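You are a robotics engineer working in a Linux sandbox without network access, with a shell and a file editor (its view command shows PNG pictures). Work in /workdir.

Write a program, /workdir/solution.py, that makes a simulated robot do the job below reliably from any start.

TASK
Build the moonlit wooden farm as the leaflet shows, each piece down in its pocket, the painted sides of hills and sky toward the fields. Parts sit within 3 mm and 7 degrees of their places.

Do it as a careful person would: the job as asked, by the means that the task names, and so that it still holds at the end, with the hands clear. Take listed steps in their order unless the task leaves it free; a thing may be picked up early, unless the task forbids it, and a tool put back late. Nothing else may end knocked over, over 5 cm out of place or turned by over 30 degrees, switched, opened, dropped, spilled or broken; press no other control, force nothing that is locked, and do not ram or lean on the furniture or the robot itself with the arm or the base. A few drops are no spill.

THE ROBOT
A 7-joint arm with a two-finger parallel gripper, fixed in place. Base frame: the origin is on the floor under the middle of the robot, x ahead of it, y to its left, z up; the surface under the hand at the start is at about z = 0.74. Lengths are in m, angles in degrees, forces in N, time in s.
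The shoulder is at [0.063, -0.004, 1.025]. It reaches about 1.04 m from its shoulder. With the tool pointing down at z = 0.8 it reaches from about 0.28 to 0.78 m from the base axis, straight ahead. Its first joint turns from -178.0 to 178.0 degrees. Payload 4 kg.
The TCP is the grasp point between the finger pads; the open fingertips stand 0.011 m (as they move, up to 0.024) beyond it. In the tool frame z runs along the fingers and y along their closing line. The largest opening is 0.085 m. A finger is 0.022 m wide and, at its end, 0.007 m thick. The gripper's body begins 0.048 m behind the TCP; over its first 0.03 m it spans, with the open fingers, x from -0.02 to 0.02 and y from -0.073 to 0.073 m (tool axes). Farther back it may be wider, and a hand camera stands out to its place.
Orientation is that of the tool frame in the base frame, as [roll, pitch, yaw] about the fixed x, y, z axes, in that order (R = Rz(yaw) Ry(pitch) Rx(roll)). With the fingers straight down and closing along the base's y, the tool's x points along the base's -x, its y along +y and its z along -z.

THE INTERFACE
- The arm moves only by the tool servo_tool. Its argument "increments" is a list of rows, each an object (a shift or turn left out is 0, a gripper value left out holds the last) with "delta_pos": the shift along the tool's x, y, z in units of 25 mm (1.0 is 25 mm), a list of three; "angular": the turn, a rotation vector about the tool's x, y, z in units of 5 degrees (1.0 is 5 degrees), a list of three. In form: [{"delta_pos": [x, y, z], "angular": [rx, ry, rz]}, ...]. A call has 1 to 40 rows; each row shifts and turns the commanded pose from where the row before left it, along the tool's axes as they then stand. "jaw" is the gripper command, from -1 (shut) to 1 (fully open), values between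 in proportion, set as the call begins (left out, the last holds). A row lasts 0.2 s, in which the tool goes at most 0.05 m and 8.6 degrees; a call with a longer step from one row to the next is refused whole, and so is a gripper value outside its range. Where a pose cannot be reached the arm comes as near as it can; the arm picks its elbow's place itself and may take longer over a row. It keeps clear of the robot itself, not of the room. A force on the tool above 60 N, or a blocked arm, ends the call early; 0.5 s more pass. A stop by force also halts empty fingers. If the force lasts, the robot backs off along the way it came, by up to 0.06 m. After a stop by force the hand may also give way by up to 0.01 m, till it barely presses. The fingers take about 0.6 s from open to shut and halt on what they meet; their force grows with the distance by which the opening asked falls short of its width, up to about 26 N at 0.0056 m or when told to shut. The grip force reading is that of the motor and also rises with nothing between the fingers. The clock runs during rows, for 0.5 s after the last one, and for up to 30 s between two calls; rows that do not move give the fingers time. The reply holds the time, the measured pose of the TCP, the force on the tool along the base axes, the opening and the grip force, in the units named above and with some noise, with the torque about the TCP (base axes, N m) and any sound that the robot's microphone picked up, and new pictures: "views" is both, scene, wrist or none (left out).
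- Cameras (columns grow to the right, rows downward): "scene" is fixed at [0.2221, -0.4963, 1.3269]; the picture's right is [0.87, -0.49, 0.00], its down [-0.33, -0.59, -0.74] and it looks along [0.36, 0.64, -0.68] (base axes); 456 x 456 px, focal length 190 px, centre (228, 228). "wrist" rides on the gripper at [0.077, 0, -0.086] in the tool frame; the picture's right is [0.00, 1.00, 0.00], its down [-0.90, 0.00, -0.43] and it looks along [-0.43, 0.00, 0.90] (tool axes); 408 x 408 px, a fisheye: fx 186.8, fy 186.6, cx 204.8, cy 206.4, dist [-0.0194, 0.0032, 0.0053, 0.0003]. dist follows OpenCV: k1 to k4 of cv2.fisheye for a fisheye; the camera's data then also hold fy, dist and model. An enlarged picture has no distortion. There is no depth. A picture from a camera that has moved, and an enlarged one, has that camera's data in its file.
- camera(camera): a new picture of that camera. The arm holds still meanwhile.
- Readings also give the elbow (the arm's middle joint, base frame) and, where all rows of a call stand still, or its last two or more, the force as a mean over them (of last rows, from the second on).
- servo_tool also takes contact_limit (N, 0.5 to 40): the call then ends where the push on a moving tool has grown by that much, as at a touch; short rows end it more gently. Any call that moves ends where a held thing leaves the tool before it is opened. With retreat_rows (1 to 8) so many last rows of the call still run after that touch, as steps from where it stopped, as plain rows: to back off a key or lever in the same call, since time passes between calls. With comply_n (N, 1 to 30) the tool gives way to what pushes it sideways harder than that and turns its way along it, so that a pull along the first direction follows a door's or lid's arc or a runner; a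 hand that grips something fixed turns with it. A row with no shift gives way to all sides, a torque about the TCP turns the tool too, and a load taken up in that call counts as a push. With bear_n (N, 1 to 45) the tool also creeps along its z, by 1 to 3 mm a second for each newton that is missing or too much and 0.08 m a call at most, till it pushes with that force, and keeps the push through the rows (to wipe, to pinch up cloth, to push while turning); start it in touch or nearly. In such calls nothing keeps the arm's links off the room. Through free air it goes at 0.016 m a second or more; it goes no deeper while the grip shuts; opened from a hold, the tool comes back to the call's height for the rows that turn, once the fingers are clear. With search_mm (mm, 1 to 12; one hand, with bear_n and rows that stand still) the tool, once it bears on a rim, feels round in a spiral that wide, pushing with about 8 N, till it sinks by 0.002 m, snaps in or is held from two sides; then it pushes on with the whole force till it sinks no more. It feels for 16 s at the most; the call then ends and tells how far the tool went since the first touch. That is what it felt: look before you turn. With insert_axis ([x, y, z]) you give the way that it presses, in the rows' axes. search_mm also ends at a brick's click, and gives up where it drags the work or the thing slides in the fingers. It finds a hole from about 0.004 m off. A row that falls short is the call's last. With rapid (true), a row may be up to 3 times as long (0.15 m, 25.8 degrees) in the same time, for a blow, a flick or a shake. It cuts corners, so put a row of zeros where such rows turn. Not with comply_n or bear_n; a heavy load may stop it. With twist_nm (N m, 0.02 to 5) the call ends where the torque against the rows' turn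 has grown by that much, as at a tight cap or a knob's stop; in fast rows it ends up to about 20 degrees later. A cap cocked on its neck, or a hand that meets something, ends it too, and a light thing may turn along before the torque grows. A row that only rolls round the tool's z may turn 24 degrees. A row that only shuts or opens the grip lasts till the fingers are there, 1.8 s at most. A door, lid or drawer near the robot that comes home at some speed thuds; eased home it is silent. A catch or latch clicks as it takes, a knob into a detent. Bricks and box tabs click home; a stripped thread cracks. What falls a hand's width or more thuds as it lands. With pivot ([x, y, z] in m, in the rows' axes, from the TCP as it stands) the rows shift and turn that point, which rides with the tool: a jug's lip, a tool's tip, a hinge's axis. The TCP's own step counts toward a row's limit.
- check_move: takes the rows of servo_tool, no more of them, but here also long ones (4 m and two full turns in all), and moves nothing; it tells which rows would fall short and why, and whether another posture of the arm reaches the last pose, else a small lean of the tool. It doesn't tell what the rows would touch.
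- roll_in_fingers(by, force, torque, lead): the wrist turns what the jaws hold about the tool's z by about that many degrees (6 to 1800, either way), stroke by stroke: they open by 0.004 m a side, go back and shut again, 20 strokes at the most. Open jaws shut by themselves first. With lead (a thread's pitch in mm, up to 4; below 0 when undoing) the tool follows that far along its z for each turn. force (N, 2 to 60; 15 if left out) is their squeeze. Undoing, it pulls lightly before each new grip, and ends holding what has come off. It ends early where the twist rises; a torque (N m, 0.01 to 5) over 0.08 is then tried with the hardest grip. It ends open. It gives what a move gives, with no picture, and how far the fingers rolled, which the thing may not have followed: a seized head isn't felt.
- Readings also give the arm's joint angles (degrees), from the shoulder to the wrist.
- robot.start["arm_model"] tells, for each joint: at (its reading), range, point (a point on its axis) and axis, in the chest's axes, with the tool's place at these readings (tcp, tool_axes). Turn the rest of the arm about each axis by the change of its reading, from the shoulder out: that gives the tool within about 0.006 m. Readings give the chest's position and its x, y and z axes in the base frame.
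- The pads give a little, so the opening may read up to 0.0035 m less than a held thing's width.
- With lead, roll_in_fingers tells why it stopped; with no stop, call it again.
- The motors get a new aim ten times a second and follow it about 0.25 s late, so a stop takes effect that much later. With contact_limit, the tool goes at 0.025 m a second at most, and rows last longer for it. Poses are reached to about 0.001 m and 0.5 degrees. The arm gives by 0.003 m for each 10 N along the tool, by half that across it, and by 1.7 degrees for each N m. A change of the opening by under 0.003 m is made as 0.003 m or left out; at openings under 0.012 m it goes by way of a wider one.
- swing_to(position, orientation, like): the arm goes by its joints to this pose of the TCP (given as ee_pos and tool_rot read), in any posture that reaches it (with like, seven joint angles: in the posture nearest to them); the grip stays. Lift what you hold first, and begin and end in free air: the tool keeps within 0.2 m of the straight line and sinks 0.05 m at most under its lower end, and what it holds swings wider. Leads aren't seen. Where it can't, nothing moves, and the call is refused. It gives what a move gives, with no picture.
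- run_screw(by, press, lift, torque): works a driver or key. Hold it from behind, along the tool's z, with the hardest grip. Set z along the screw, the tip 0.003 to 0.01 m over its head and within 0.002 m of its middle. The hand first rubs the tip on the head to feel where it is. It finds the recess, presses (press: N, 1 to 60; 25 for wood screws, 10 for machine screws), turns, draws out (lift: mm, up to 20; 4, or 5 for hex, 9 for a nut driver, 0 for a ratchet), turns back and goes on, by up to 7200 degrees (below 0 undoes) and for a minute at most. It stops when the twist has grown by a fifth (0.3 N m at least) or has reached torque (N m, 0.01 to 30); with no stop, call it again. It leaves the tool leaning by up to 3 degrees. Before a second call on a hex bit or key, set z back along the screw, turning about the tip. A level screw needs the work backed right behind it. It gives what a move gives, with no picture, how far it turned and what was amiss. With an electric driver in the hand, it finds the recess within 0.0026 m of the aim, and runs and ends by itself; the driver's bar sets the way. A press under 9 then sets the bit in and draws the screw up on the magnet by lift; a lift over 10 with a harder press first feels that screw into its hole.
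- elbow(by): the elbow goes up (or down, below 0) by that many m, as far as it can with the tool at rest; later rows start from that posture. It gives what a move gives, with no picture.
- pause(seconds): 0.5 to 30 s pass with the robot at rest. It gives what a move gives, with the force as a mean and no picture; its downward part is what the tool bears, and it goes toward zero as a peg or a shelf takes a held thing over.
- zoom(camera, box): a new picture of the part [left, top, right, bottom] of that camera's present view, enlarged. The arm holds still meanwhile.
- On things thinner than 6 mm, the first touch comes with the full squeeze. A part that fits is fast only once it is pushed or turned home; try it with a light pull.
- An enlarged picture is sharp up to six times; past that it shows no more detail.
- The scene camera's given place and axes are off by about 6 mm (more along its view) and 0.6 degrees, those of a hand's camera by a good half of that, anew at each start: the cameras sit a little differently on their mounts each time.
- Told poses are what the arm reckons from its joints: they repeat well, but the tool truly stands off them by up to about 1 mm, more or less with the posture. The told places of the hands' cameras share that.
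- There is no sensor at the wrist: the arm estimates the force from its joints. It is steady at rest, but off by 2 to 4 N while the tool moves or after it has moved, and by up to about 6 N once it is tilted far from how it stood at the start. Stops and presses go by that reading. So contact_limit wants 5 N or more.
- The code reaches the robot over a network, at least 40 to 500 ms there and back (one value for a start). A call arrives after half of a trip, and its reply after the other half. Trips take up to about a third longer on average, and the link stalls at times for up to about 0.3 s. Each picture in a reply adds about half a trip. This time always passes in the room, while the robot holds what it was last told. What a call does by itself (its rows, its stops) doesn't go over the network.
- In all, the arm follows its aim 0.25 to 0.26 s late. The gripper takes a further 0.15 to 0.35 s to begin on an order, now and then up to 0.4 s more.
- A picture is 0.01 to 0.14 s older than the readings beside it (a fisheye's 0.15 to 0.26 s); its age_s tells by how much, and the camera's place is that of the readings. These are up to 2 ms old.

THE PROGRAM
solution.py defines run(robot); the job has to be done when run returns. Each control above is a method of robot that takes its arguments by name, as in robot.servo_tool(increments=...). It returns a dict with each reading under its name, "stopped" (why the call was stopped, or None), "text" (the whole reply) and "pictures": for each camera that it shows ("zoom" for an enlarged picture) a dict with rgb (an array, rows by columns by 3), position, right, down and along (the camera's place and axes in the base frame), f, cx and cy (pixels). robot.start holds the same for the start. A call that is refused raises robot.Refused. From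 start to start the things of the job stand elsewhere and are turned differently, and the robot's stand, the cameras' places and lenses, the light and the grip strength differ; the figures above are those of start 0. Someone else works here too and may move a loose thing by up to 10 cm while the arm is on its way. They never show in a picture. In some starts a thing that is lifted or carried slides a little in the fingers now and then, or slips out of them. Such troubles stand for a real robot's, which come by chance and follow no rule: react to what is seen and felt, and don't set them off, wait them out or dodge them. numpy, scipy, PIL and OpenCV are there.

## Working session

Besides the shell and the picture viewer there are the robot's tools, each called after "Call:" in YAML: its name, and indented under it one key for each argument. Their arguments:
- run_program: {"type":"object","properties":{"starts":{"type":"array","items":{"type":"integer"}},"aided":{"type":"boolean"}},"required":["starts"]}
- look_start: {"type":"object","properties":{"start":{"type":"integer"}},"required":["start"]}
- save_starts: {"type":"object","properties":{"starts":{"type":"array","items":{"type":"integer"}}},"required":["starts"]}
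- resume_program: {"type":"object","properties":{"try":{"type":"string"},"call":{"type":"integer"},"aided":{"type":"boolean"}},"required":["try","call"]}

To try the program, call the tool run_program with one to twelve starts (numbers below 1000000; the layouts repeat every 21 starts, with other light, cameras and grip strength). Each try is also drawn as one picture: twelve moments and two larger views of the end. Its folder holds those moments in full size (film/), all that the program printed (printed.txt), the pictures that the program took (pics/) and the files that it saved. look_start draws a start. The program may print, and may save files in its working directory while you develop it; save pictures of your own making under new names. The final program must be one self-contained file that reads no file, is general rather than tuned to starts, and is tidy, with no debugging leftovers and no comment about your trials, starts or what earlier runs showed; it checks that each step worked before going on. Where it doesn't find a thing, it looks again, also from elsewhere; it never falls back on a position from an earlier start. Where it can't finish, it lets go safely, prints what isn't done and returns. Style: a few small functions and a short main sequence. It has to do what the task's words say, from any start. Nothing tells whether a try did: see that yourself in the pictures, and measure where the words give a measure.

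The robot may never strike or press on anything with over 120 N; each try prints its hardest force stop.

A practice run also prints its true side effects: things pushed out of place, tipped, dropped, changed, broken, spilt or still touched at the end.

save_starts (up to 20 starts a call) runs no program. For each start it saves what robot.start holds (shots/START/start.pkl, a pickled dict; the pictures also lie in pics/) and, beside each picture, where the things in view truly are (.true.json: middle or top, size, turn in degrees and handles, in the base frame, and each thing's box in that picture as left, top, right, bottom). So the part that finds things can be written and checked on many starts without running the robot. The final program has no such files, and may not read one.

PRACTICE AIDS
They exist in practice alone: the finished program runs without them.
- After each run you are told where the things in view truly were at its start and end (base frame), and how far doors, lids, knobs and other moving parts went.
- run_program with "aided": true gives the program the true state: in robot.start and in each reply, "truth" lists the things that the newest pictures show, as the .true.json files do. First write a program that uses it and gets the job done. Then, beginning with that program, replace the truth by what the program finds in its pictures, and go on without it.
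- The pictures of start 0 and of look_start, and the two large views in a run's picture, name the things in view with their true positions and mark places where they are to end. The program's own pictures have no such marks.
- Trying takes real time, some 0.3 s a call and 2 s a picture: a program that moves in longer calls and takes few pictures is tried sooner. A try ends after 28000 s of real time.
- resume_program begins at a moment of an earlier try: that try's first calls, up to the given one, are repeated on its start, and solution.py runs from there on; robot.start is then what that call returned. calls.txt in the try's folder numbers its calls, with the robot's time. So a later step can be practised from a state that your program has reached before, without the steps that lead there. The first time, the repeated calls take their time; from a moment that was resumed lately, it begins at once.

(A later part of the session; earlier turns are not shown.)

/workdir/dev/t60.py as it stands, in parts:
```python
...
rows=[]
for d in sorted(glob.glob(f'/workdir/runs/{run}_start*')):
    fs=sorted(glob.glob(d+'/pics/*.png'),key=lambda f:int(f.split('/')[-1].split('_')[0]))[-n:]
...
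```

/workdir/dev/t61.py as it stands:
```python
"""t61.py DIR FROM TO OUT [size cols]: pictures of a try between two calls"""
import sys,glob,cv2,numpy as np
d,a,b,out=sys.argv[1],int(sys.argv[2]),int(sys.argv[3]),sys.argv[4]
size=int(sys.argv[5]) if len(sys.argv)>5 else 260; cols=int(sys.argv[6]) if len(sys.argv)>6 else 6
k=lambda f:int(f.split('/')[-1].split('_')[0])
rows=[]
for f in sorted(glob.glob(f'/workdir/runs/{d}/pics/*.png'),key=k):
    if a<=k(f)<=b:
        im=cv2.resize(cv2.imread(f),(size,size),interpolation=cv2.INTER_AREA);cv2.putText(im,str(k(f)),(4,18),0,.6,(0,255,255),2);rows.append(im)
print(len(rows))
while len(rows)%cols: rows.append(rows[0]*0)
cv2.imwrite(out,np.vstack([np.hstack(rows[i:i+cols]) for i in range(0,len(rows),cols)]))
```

View /tmp/b.png

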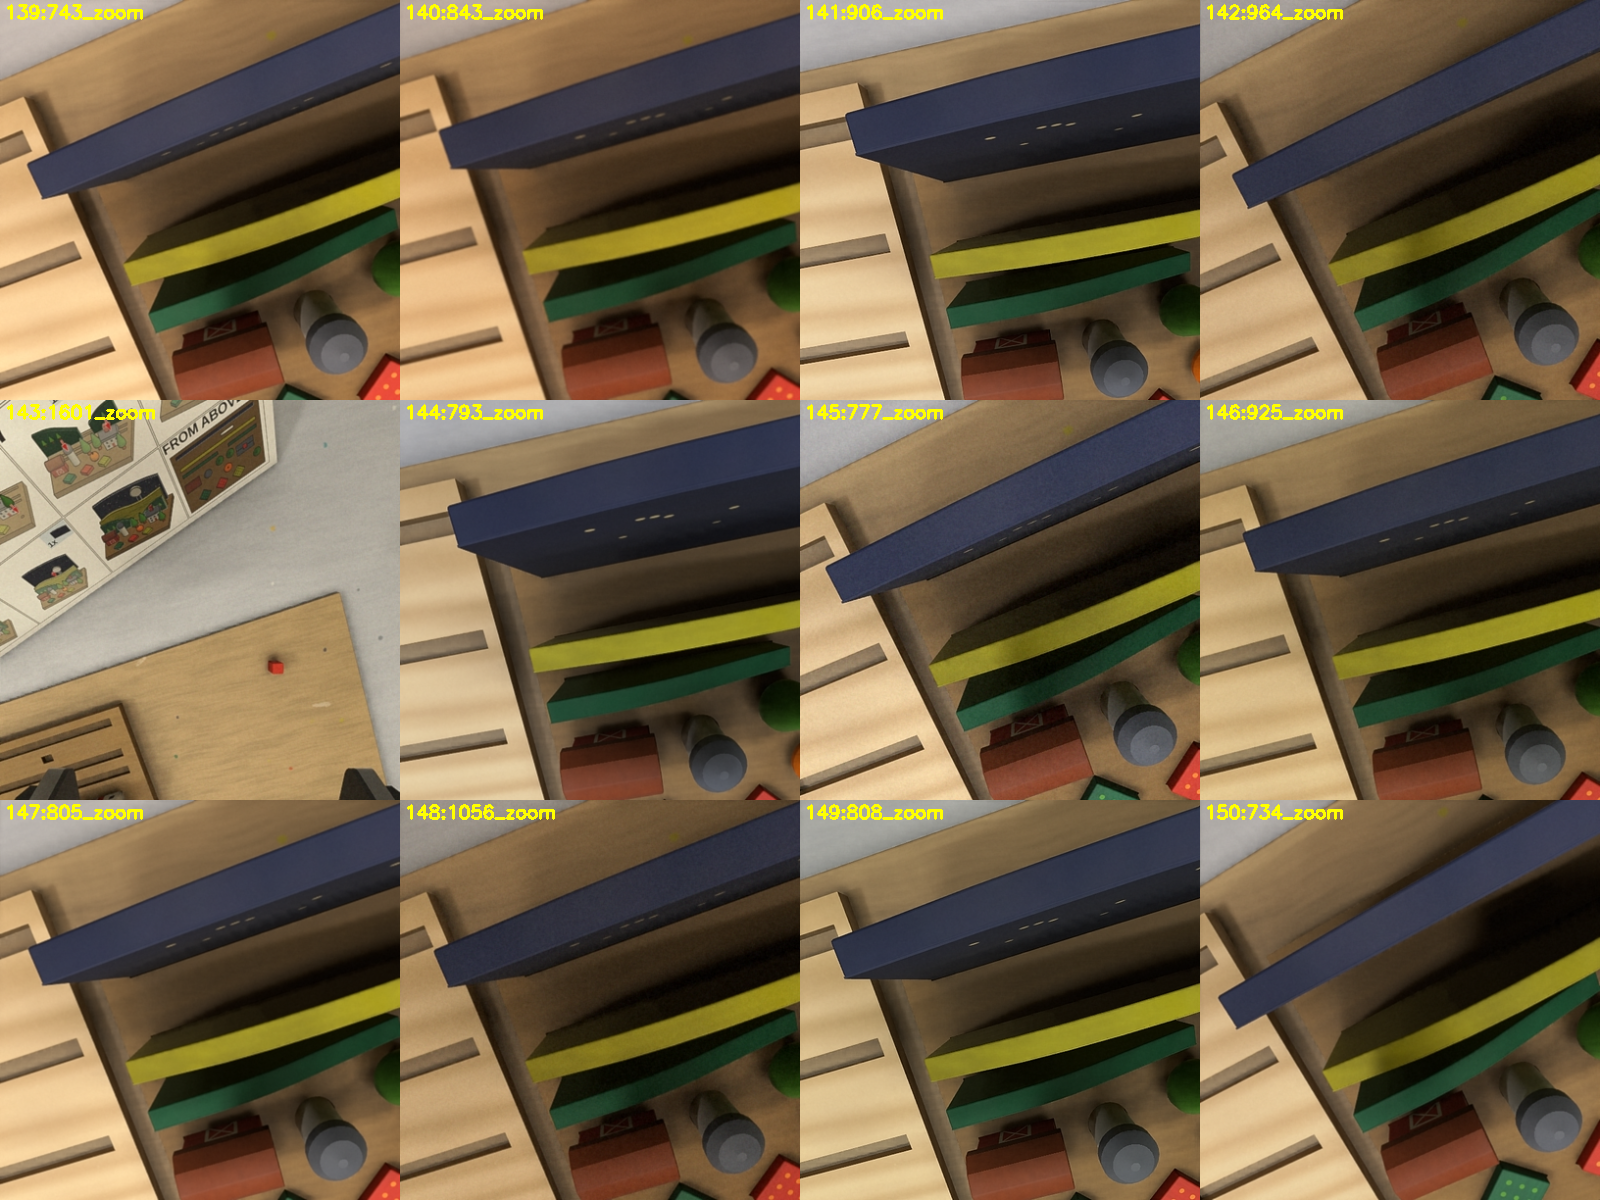

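View /tmp/a.png

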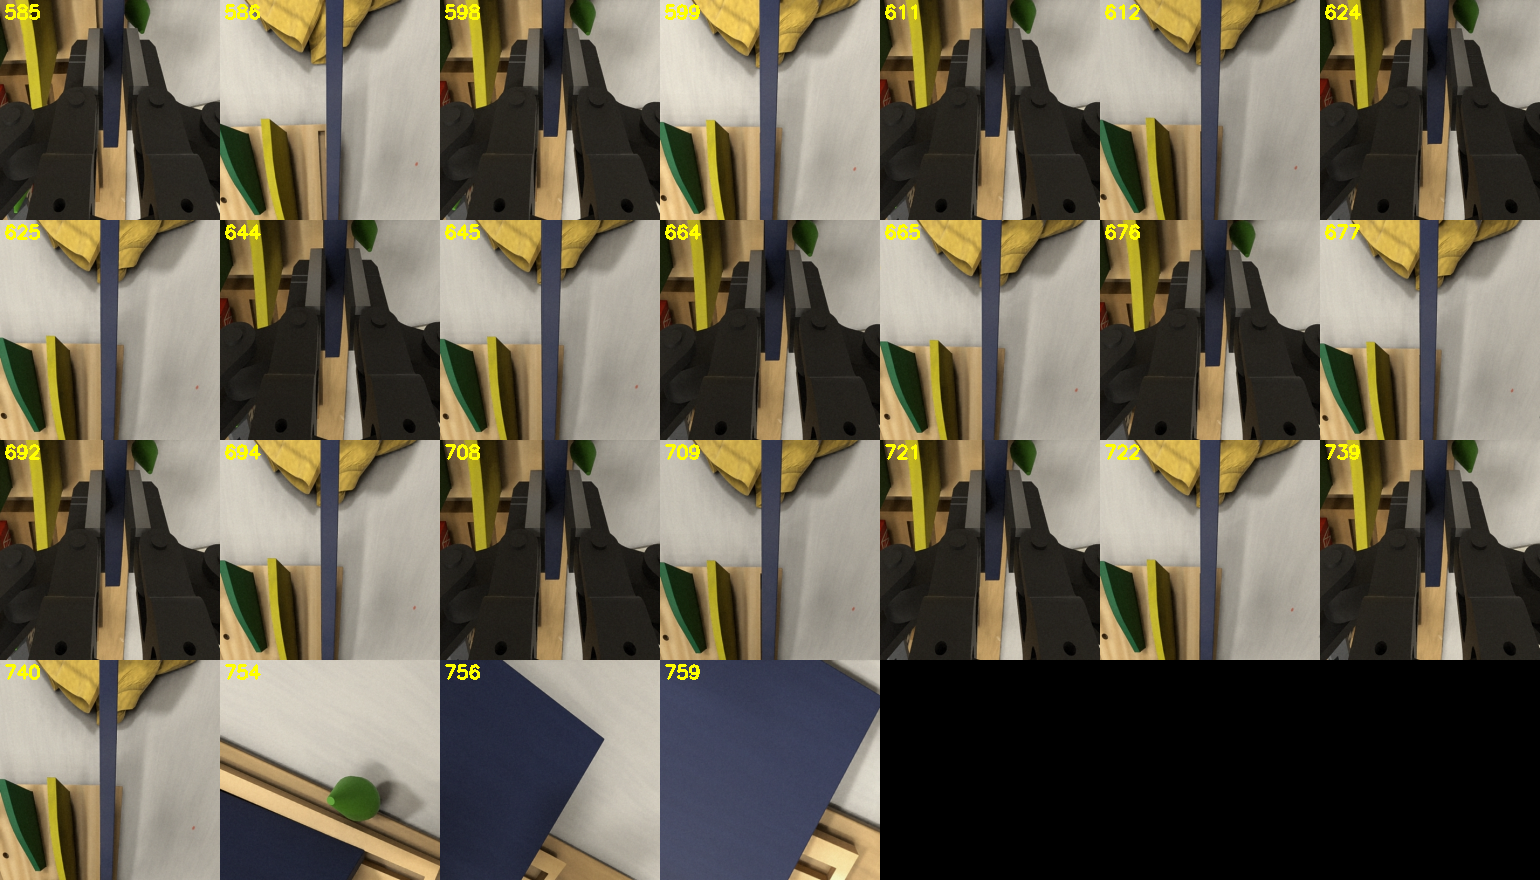

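```bash
cd /workdir && md5sum solution.py solution_final_031.py
```

```text
8b0c86062e430c4499a93525ca8c6f15  solution.py
8b0c86062e430c4499a93525ca8c6f15  solution_final_031.py
```

```bash
cd /workdir && cat > dev/t62.py <<'E'
"""t62.py RUN OUT: among the last pictures of each try, the one that shows the pumpkin best, cropped round it"""
import sys,glob,cv2,numpy as np
run,out=sys.argv[1],sys.argv[2]
k=lambda f:int(f.split('/')[-1].split('_')[0])
rows=[]
for d in sorted(glob.glob(f'/workdir/runs/{run}_start*')):
    best=None
    for f in sorted(glob.glob(d+'/pics/*.png'),key=k)[-22:]:
        im=cv2.imread(f);h=cv2.cvtColor(im,cv2.COLOR_BGR2HSV)
        m=((h[...,0]>7)&(h[...,0]<17)&(h[...,1]>205)&(h[...,2]>110)).astype(np.uint8)
        n,l,s,c=cv2.connectedComponentsWithStats(m)
        for i in range(1,n):
            r=np.sqrt(s[i,4]/np.pi);edge=min(*c[i],*(np.array(im.shape[1::-1])-c[i]))
            sc=r*min(1,edge/(3*r))
            if best is None or sc>best[0]: best=(sc,f,c[i],r,im)
    sc,f,c,r,im=best
    w=int(min(max(r*13,60),im.shape[0]));x,y=np.clip(c-w/2,0,im.shape[0]-w).astype(int)
    im=cv2.resize(im[y:y+w,x:x+w],(400,400),interpolation=cv2.INTER_CUBIC);cv2.putText(im,d.split('start')[-1]+':'+str(k(f)),(4,18),0,.6,(0,255,255),2);rows.append(im)
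while len(rows)%4: rows.append(rows[0]*0)
cv2.imwrite(out,np.vstack([np.hstack(rows[i:i+4]) for i in range(0,len(rows),4)]))
E
python3 dev/t62.py 031 /tmp/b.png; python3 dev/t61.py 031_start143 754 900 /tmp/a.png 200 8
```

```text
73
```

View /tmp/b.png

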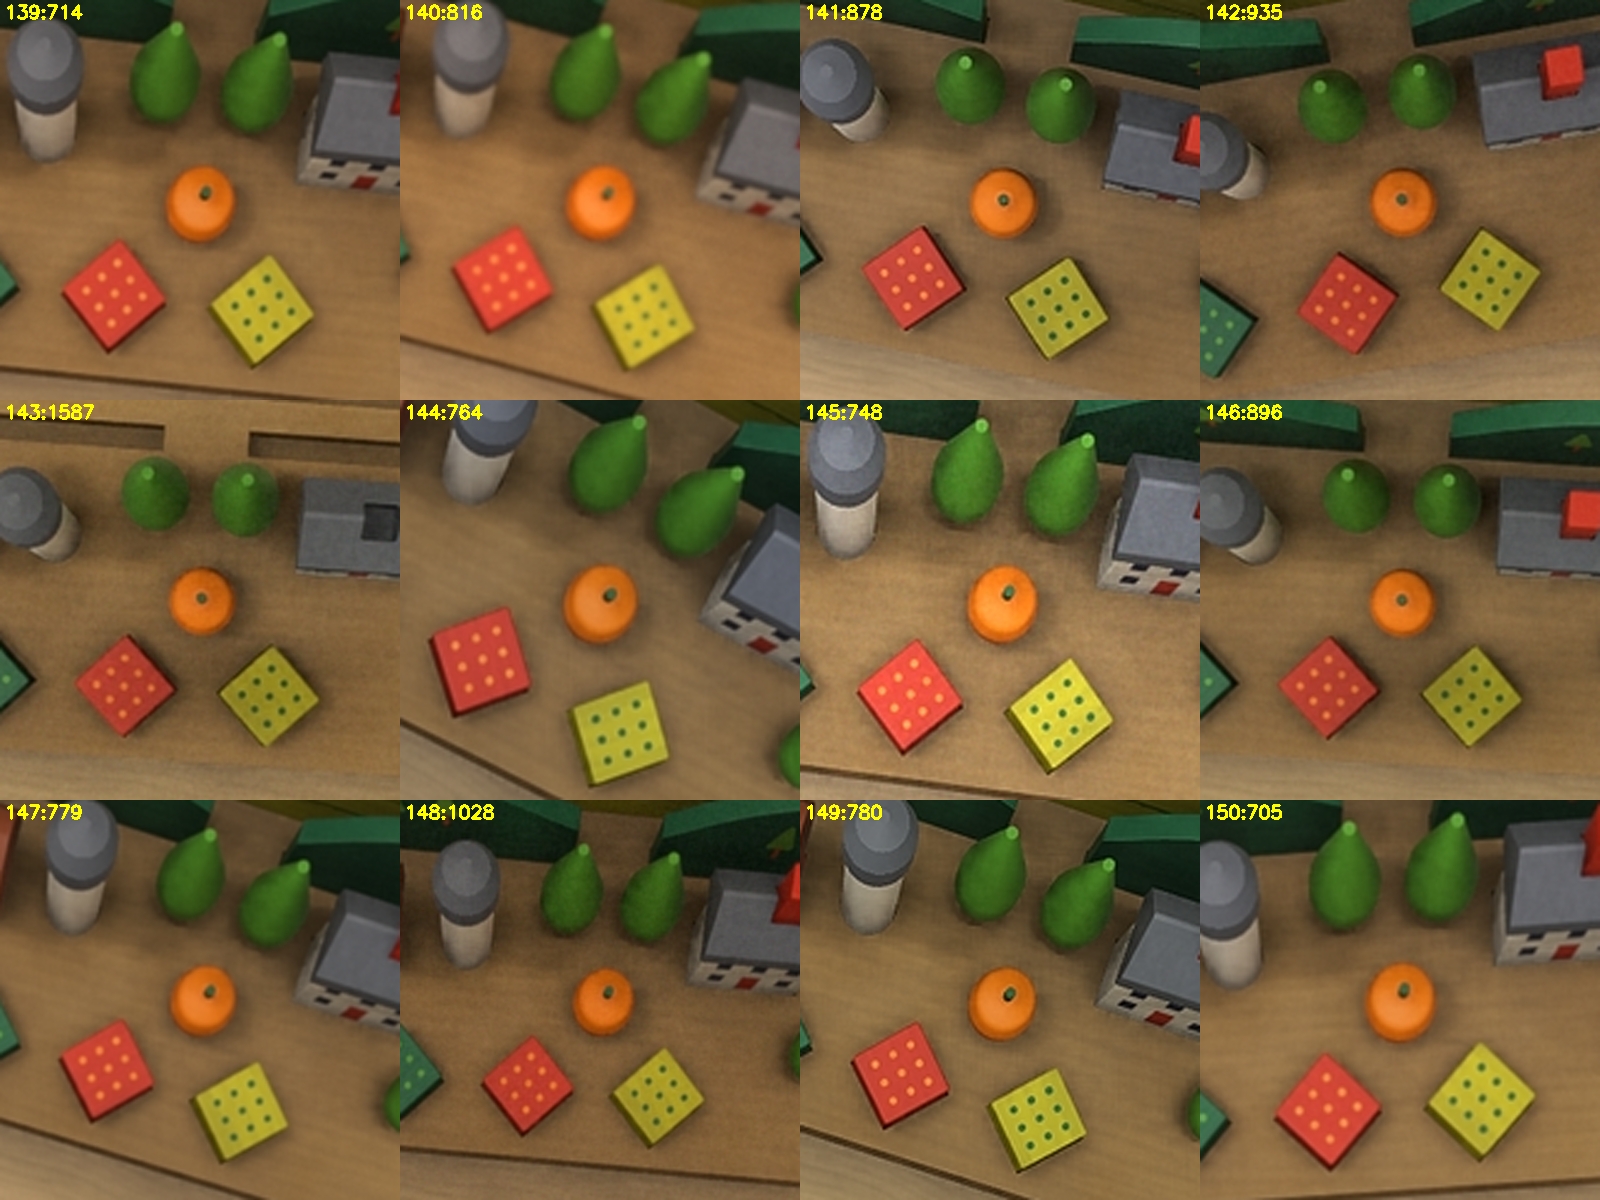

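View /tmp/a.png

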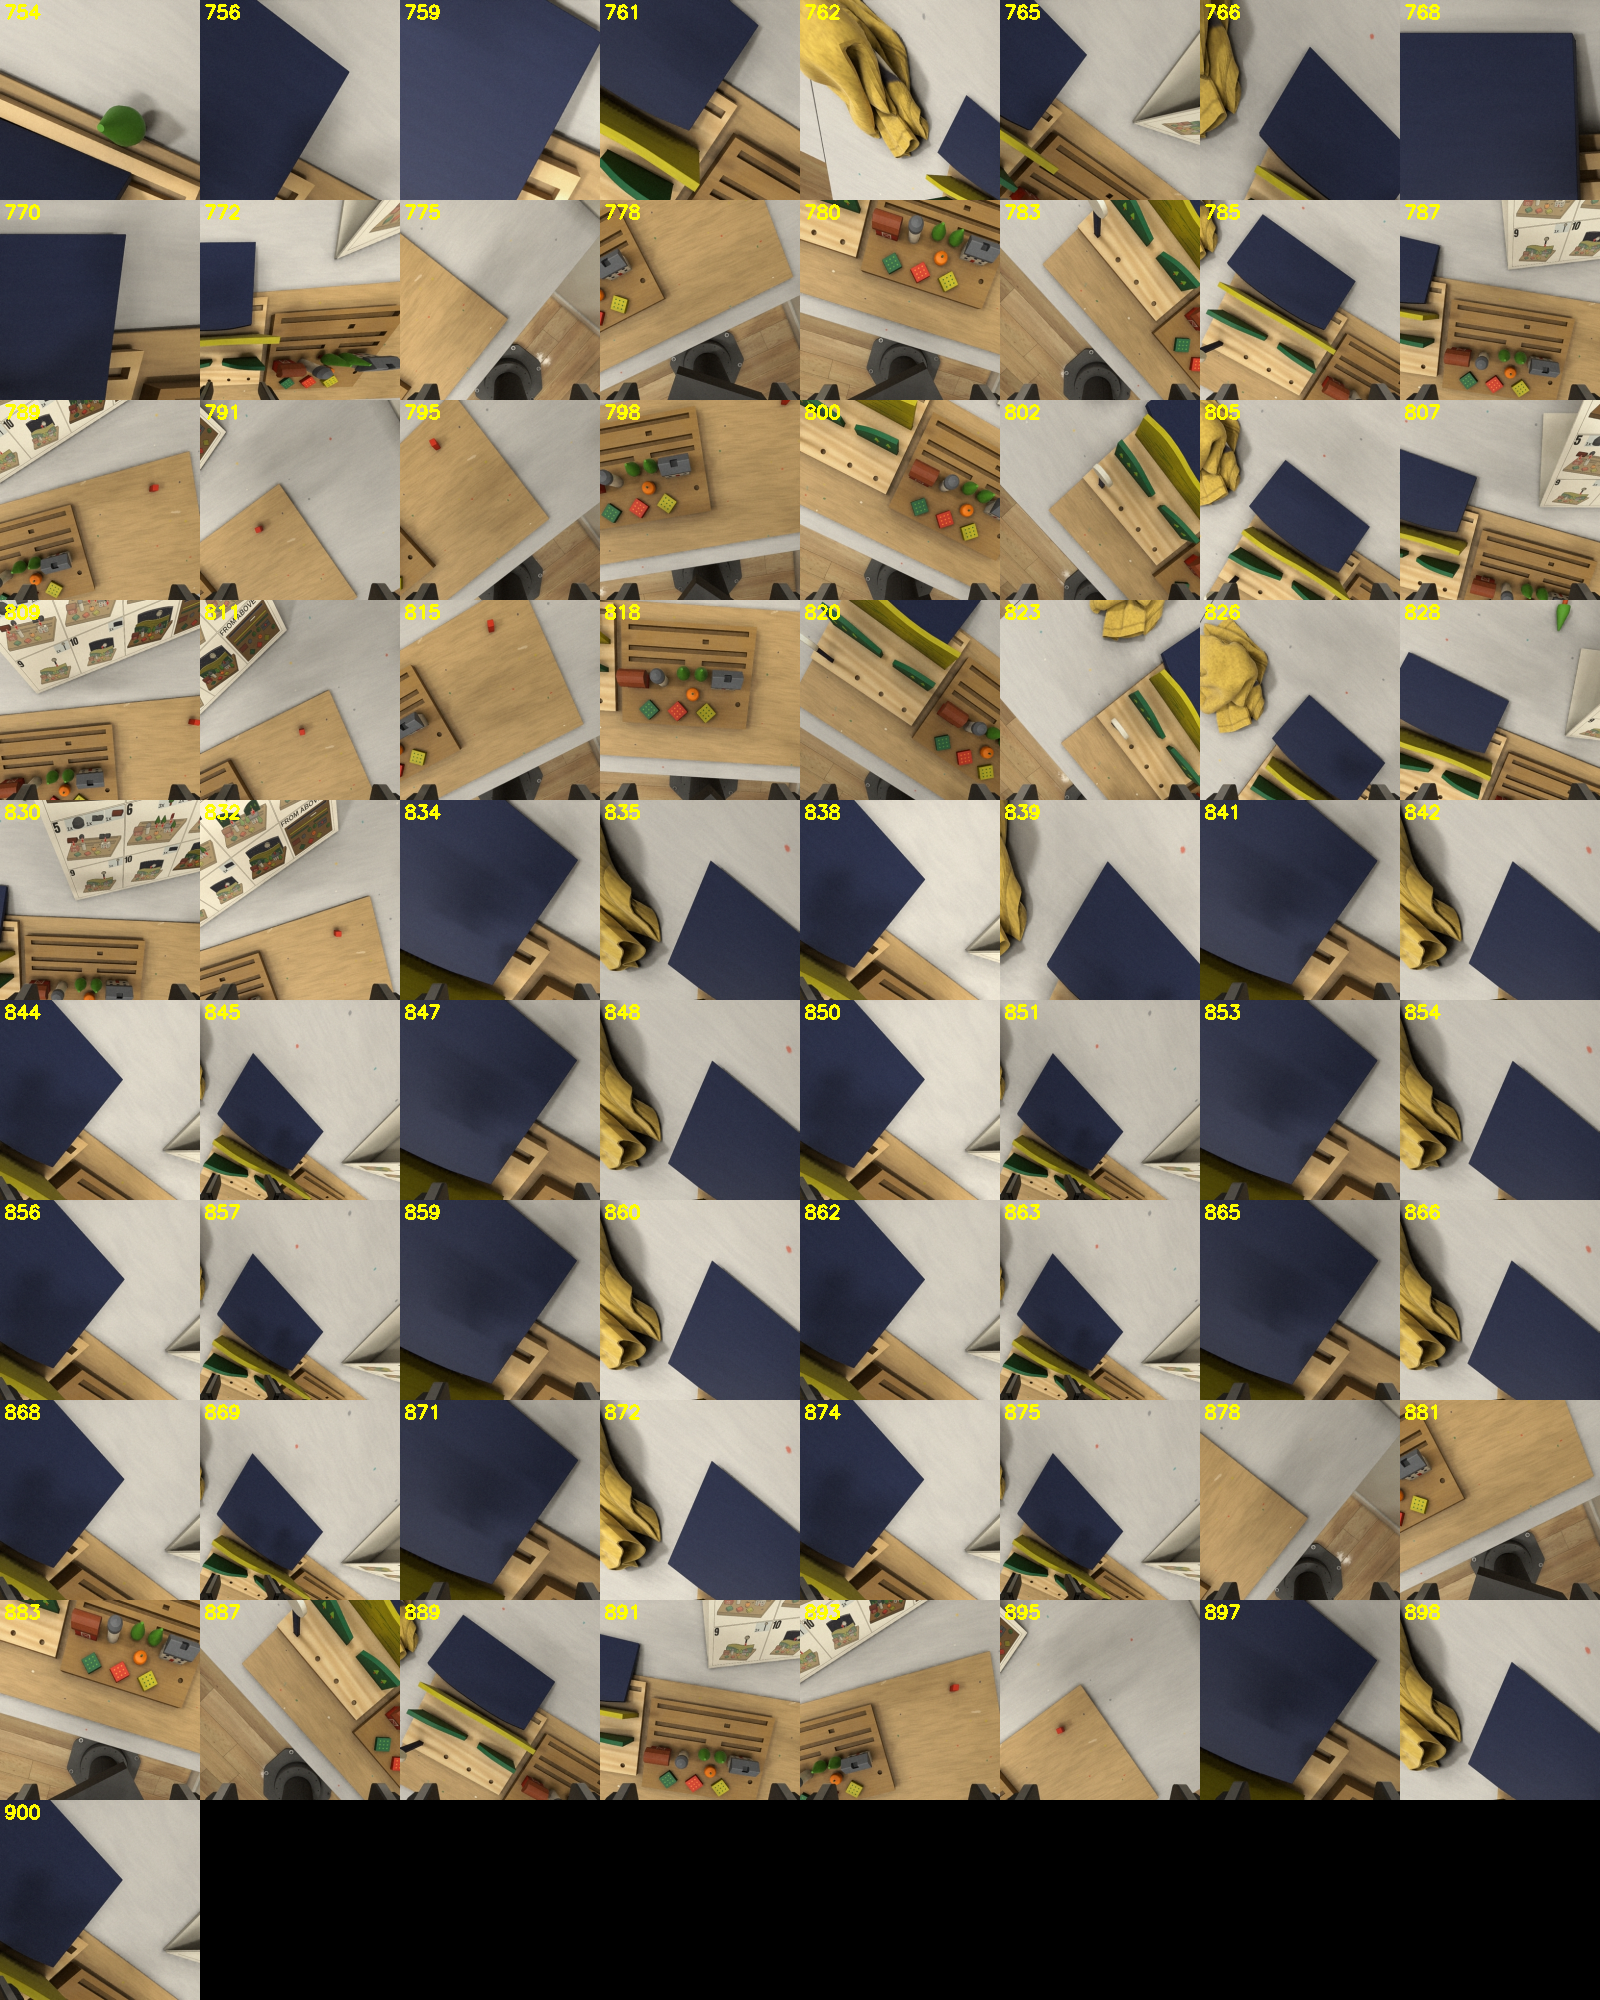

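```bash
cd /workdir
cat > dev/t63.py <<'E'
"""t63.py RUN OUT: the latest picture that shows all three tiles, whole"""
import sys,glob,cv2,numpy as np
run,out=sys.argv[1],sys.argv[2]
pick={139:714,140:816,141:878,142:935,143:1587,144:764,145:748,146:896,147:779,148:1028,149:780,150:705}
rows=[]
for s,k in pick.items():
    im=cv2.resize(cv2.imread(f'/workdir/runs/{run}_start{s}/pics/{k}_zoom.png'),(400,400),interpolation=cv2.INTER_AREA);cv2.putText(im,f'{s}:{k}',(4,18),0,.6,(0,255,255),2);rows.append(im)
cv2.imwrite(out,np.vstack([np.hstack(rows[i:i+4]) for i in range(0,len(rows),4)]))
E
python3 dev/t63.py 031 /tmp/b.png
for f in $(grep -l "SKY ASIDE" runs/*/out.txt); do echo "== $f"; grep -A14 "SKY ASIDE" $f | grep -E "SKY|down|inhand|FAILED|seat" | cut -c1-190 | head -8; done 2>/dev/null | head -90
```

```text
== runs/017_start1/out.txt
  123 v20    SKY ASIDE
  165 v28    inhand 0.87 0.87  foot [-0.3  0.   0. ] rot [ 0.  0. -0.] alt [ 1.4 -0.1  0.9] gap 8.80
  177 v29    down n 3 [ 2.  -0.3] [-0.4  0.1 -1.5] [-1.7, -1.0, 0.7] j3 -11.30 
  181 v31    seat 0.92 [ 0.1 -1.   0.3 -0.7 -0.1  0.1]
  217 v35    inhand 0.70 0.86 SLID foot [-1.4  0.4  1.7] rot [-0.1 -1.8  0. ] alt [-1.6  0.   1.7] gap 30.00
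  227 v36    down n 1 [2.3 0.1] [-0.9  0.3  1.7] [-1.0, 0.0, 3.0] j3 -7.90 
== runs/018_start1/out.txt
  125 v20    SKY ASIDE
  166 v28    inhand 0.86 0.81 0.72  foot [0.4 0.3 0. ] rot [0.  0.1 0. ] gap 8.80
  185 v29    down n 3 [ 1.2 -0.1 -2.4] [ 1.4 -0.1 -1.8] [0.5, -0.8, 0.8] j3 -9.60 
  193 v33    seat 0.86 [-0.8 -0.1  1.4] [ 0.4  0.1 -0.2]
  226 v37    inhand 0.89 0.85 0.74  foot [-0.2  0.8 -0.1] rot [-0. -0. -0.] gap 30.00
  235 v38    down n 1 [  1.6  -0.  -10.7] [-0.2 -0.3 -0.5] [0.7, 1.1, 0.6] j3 -7.80 
  862 v136   SKY ASIDE
  903 v144   inhand 0.86 0.82 0.73  foot [0.1 0.2 0. ] rot [ 0.  0. -0.] gap 8.80
== runs/018_start8/out.txt
  955 v145   SKY ASIDE
  989 v153   inhand 0.85 0.81 0.72  foot [ 0.  -0.2 -0. ] rot [-0.1  0.  -0. ] gap 8.70
 1004 v154   down n 3 [ 0.5  1.1 -2.1] [ 0.9  1.1 -2.2] [-3.3, -0.5, 0.1] j3 -6.00 
 1010 v158   seat 0.91 [0.3 0.5 2.1] [ 0.1  0.1 -0. ]
 1031 v162   inhand 0.86 0.82 0.73  foot [-0.1 -0.4  0. ] rot [-0.1 -0.1 -0. ] gap 25.20
 1041 v163   down n 4 [ -0.2   0.2 -11.4] [-0.1  0.5 -1.9] [-1.3, 0.1, 0.4] j3 4.60 
== runs/019_start10/out.txt
  873 v133   SKY ASIDE
  928 v141   inhand 0.89 0.84 0.75  foot [-0.   0.1  0. ] rot [ 0.  -0.   0.1] gap 8.60
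  954 v142   down n 7 [ 0.6 -0.7 -0.8] [ 1.3 -0.8  1.1] [-1.8, -0.1, 1.2] j3 -8.10 
  963 v146   seat 0.88 0.90 [-0.6  0.9 -0.4] [-0.1  0.4  0. ]
 1006 v151   inhand 0.73 0.68 0.65  foot [0.1 0.6 0.2] rot [-0.  -0.2 -0. ] gap 25.60
 1020 v152   down n 6 [  2.   -0.4 -10.6] [ 0.  -0.1 -1.5] [0.3, 2.4, -1.3] j3 -4.80 
== runs/019_start11/out.txt
  798 v128   SKY ASIDE
  849 v136   inhand 0.89 0.82 0.76  foot [ 0.6 -0.8  0.1] rot [-0.   0.2 -0.1] gap 9.00
  865 v137   down n 1 [ 1.2  0.1 -2.1] [ 0.6 -0.1  0.6] [-0.2, -1.2, 2.7] j3 -15.10 
  872 v141   seat 0.87 0.88 [-0.5  0.1 -0.7] [ 0.1  0.3 -0. ]
  911 v146   inhand 0.77 0.74 0.69  foot [ 0.  -0.4  0.2] rot [ 0.1 -0.2  0. ] gap 25.00
  922 v147   down n 3 [  0.7  -0.1 -10.7] [ 0.3 -0.2 -0.9] [-0.2, -1.2, 0.7] j3 -10.40 
== runs/019_start12/out.txt
  133 v21    SKY ASIDE
  195 v29    inhand 0.89 0.85 0.74  foot [ 0.9 -0.9 -0.1] rot [0.2 0.2 0.1] gap 9.00
  219 v30    down n 7 [ 1.4  0.4 -1.4] [1.2 0.1 0. ] [-2.7, 0.8, -0.3] j3 -5.70 
  228 v34    seat 0.90 0.91 [-0.5  0.4 -1.5] [-0.   0.  -0.1]
  271 v39    inhand 0.89 0.84 0.74  foot [-0.3  0.5 -0.2] rot [-0.  -0.1 -0. ] gap 30.10
  283 v40    down n 2 [  3.7  -0.3 -10.2] [ 0.3 -0.4 -0.1] [-0.9, -0.6, 0.1] j3 20.10 
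== runs/019_start16/out.txt
  140 v21    SKY ASIDE
  188 v29    inhand 0.84 0.80 0.71  foot [-0.2 -0.2  0.1] rot [-0.1 -0.   0.1] gap 8.80
  208 v30    down n 5 [ 1.3 -0.  -1.3] [1.3 1.  0.9] [-2.5, 0.1, 2.2] j3 -7.40 
  216 v34    seat 0.86 0.86 [-0.1  1.  -1.4] [ 0.   0.1 -0.1]
  259 v39    inhand 0.73 0.54 0.73 FREE foot [-1.4  0.5 -1.1] rot [ 0.2 -3.2 -0.1] gap 29.90
  266 v39    down n 1 [ 1.3  0.2 -2.3] [ 0.4 -0.4 -0.5] [-1.7, 1.8, 4.3] j3 35.90 
== runs/019_start20/out.txt
  688 v120   SKY ASIDE
  735 v128   inhand 0.86 0.82 0.72  foot [-0.2 -0.4  0.1] rot [-0.1 -0.1  0. ] gap 8.80
  756 v129   down n 7 [ 0.9  0.3 -0.6] [1.3 0.8 1.3] [-0.4, -2.4, 1.0] j3 -6.70 
  763 v133   seat 0.91 0.91 [-0.1  0.6 -1.2] [ 0.2  0.  -0. ]
  799 v138   inhand 0.85 0.81 0.73  foot [-0.  -0.1  0.1] rot [-0.1 -0.2 -0. ] gap 24.80
  809 v139   down n 3 [  0.8  -0.  -10.8] [-0.1 -0.5 -0.3] [0.3, 0.1, -0.6] j3 -16.00 
== runs/019_start9/out.txt
  659 v124   SKY ASIDE
  706 v132   inhand 0.87 0.83 0.72  foot [-0.3 -0.4  0.1] rot [-0.1 -0.1 -0.1] gap 8.80
  720 v133   down n 3 [ 0.8 -0.2 -1.4] [1.2 0.2 0.2] [0.8, 0.8, 2.9] j3 -6.30 
  726 v137   seat 0.04 0.89 [-8.6  0.3 -0.9] [-0.2 -7.   0.1]
  733 v143   seat 0.06 0.82 [-8.5  0.2 -0.8] [-0.2 -7.2  0. ]
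  733 v143   FAILED the sky does not sit home
  768 v148   inhand 0.82 0.79 0.70  foot [0.1 0.  0.2] rot [ 0.1 -0.2  0. ] gap 25.60
== runs/020_start29/out.txt
  706 v129   SKY ASIDE
  747 v137   inhand 0.87 0.82 0.73  foot [0.1 0.3 0. ] rot [0.  0.  0.1] gap 9.00
  761 v138   down n 3 [ 0.6 -0.1 -1.4] [ 0.7 -0.4  0.1] [-3.7, -2.1, 1.4] j3 -7.10 
  770 v142   seat 0.86 0.88 [-0.9  0.3 -0.1] [ 0.2  0.5 -0.1]
  797 v147   inhand 0.70 0.67 0.64  foot [0.1 0.1 0.2] rot [ 0.1 -0.1  0. ] gap 26.10
  803 v148   down n 1 [  0.8   0.1 -10.3] [ 0.2  0.1 -1.4] [-2.2, 0.0, 0.9] j3 0.40 
== runs/020_start30/out.txt
  682 v124   SKY ASIDE
  729 v132   inhand 0.87 0.82 0.72  foot [-0.8 -0.4  0.1] rot [-0.1 -0.2 -0.1] gap 8.80
  743 v133   down n 2 [ 0.1 -0.5 -0.9] [-0.1 -0.2  1. ] [2.9, 2.1, 1.4] j3 -6.00 
  754 v137   seat 0.90 0.90 [-0.6  0.1 -0.4] [0.1 0.1 0. ]
  789 v142   inhand 0.80 0.77 0.71  foot [ 0.  -0.7  0.2] rot [-0.1 -0.2 -0. ] gap 25.60
  797 v143   down n 3 [  1.3   0.  -10.8] [ 0.9  0.  -7.6] [-0.8, 0.1, 0.7] j3 -11.00 MISS
== runs/020_start37/out.txt
  118 v21    SKY ASIDE
  163 v29    inhand 0.89 0.85 0.76  foot [ 0.2 -0.5 -0. ] rot [-0.2  0.1  0. ] gap 8.70
  176 v30    down n 2 [ 0.8  0.3 -1.3] [1.  0.6 0.6] [-3.8, -2.4, 1.0] j3 -6.40 
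  186 v34    seat 0.89 0.90 [ 0.2  0.8 -1.5] [ 0.  -0.2  0. ]
  225 v39    inhand 0.78 0.69 0.53  foot [-0.4 -0.2 -0.3] rot [-0.1 -0.1  0.1] gap 30.00
  232 v39    down n 2 [ 1.9 -0.1 -2.9] [-0.4 -0.4  0.7] [0.9, -0.7, 0.8] j3 31.30 
== runs/021_start22/out.txt
  118 v21    SKY ASIDE
  165 v29    inhand 0.87 0.82 0.73  foot [ 0.3 -0.8  0. ] rot [0.3 0.1 0. ] gap 8.80
```

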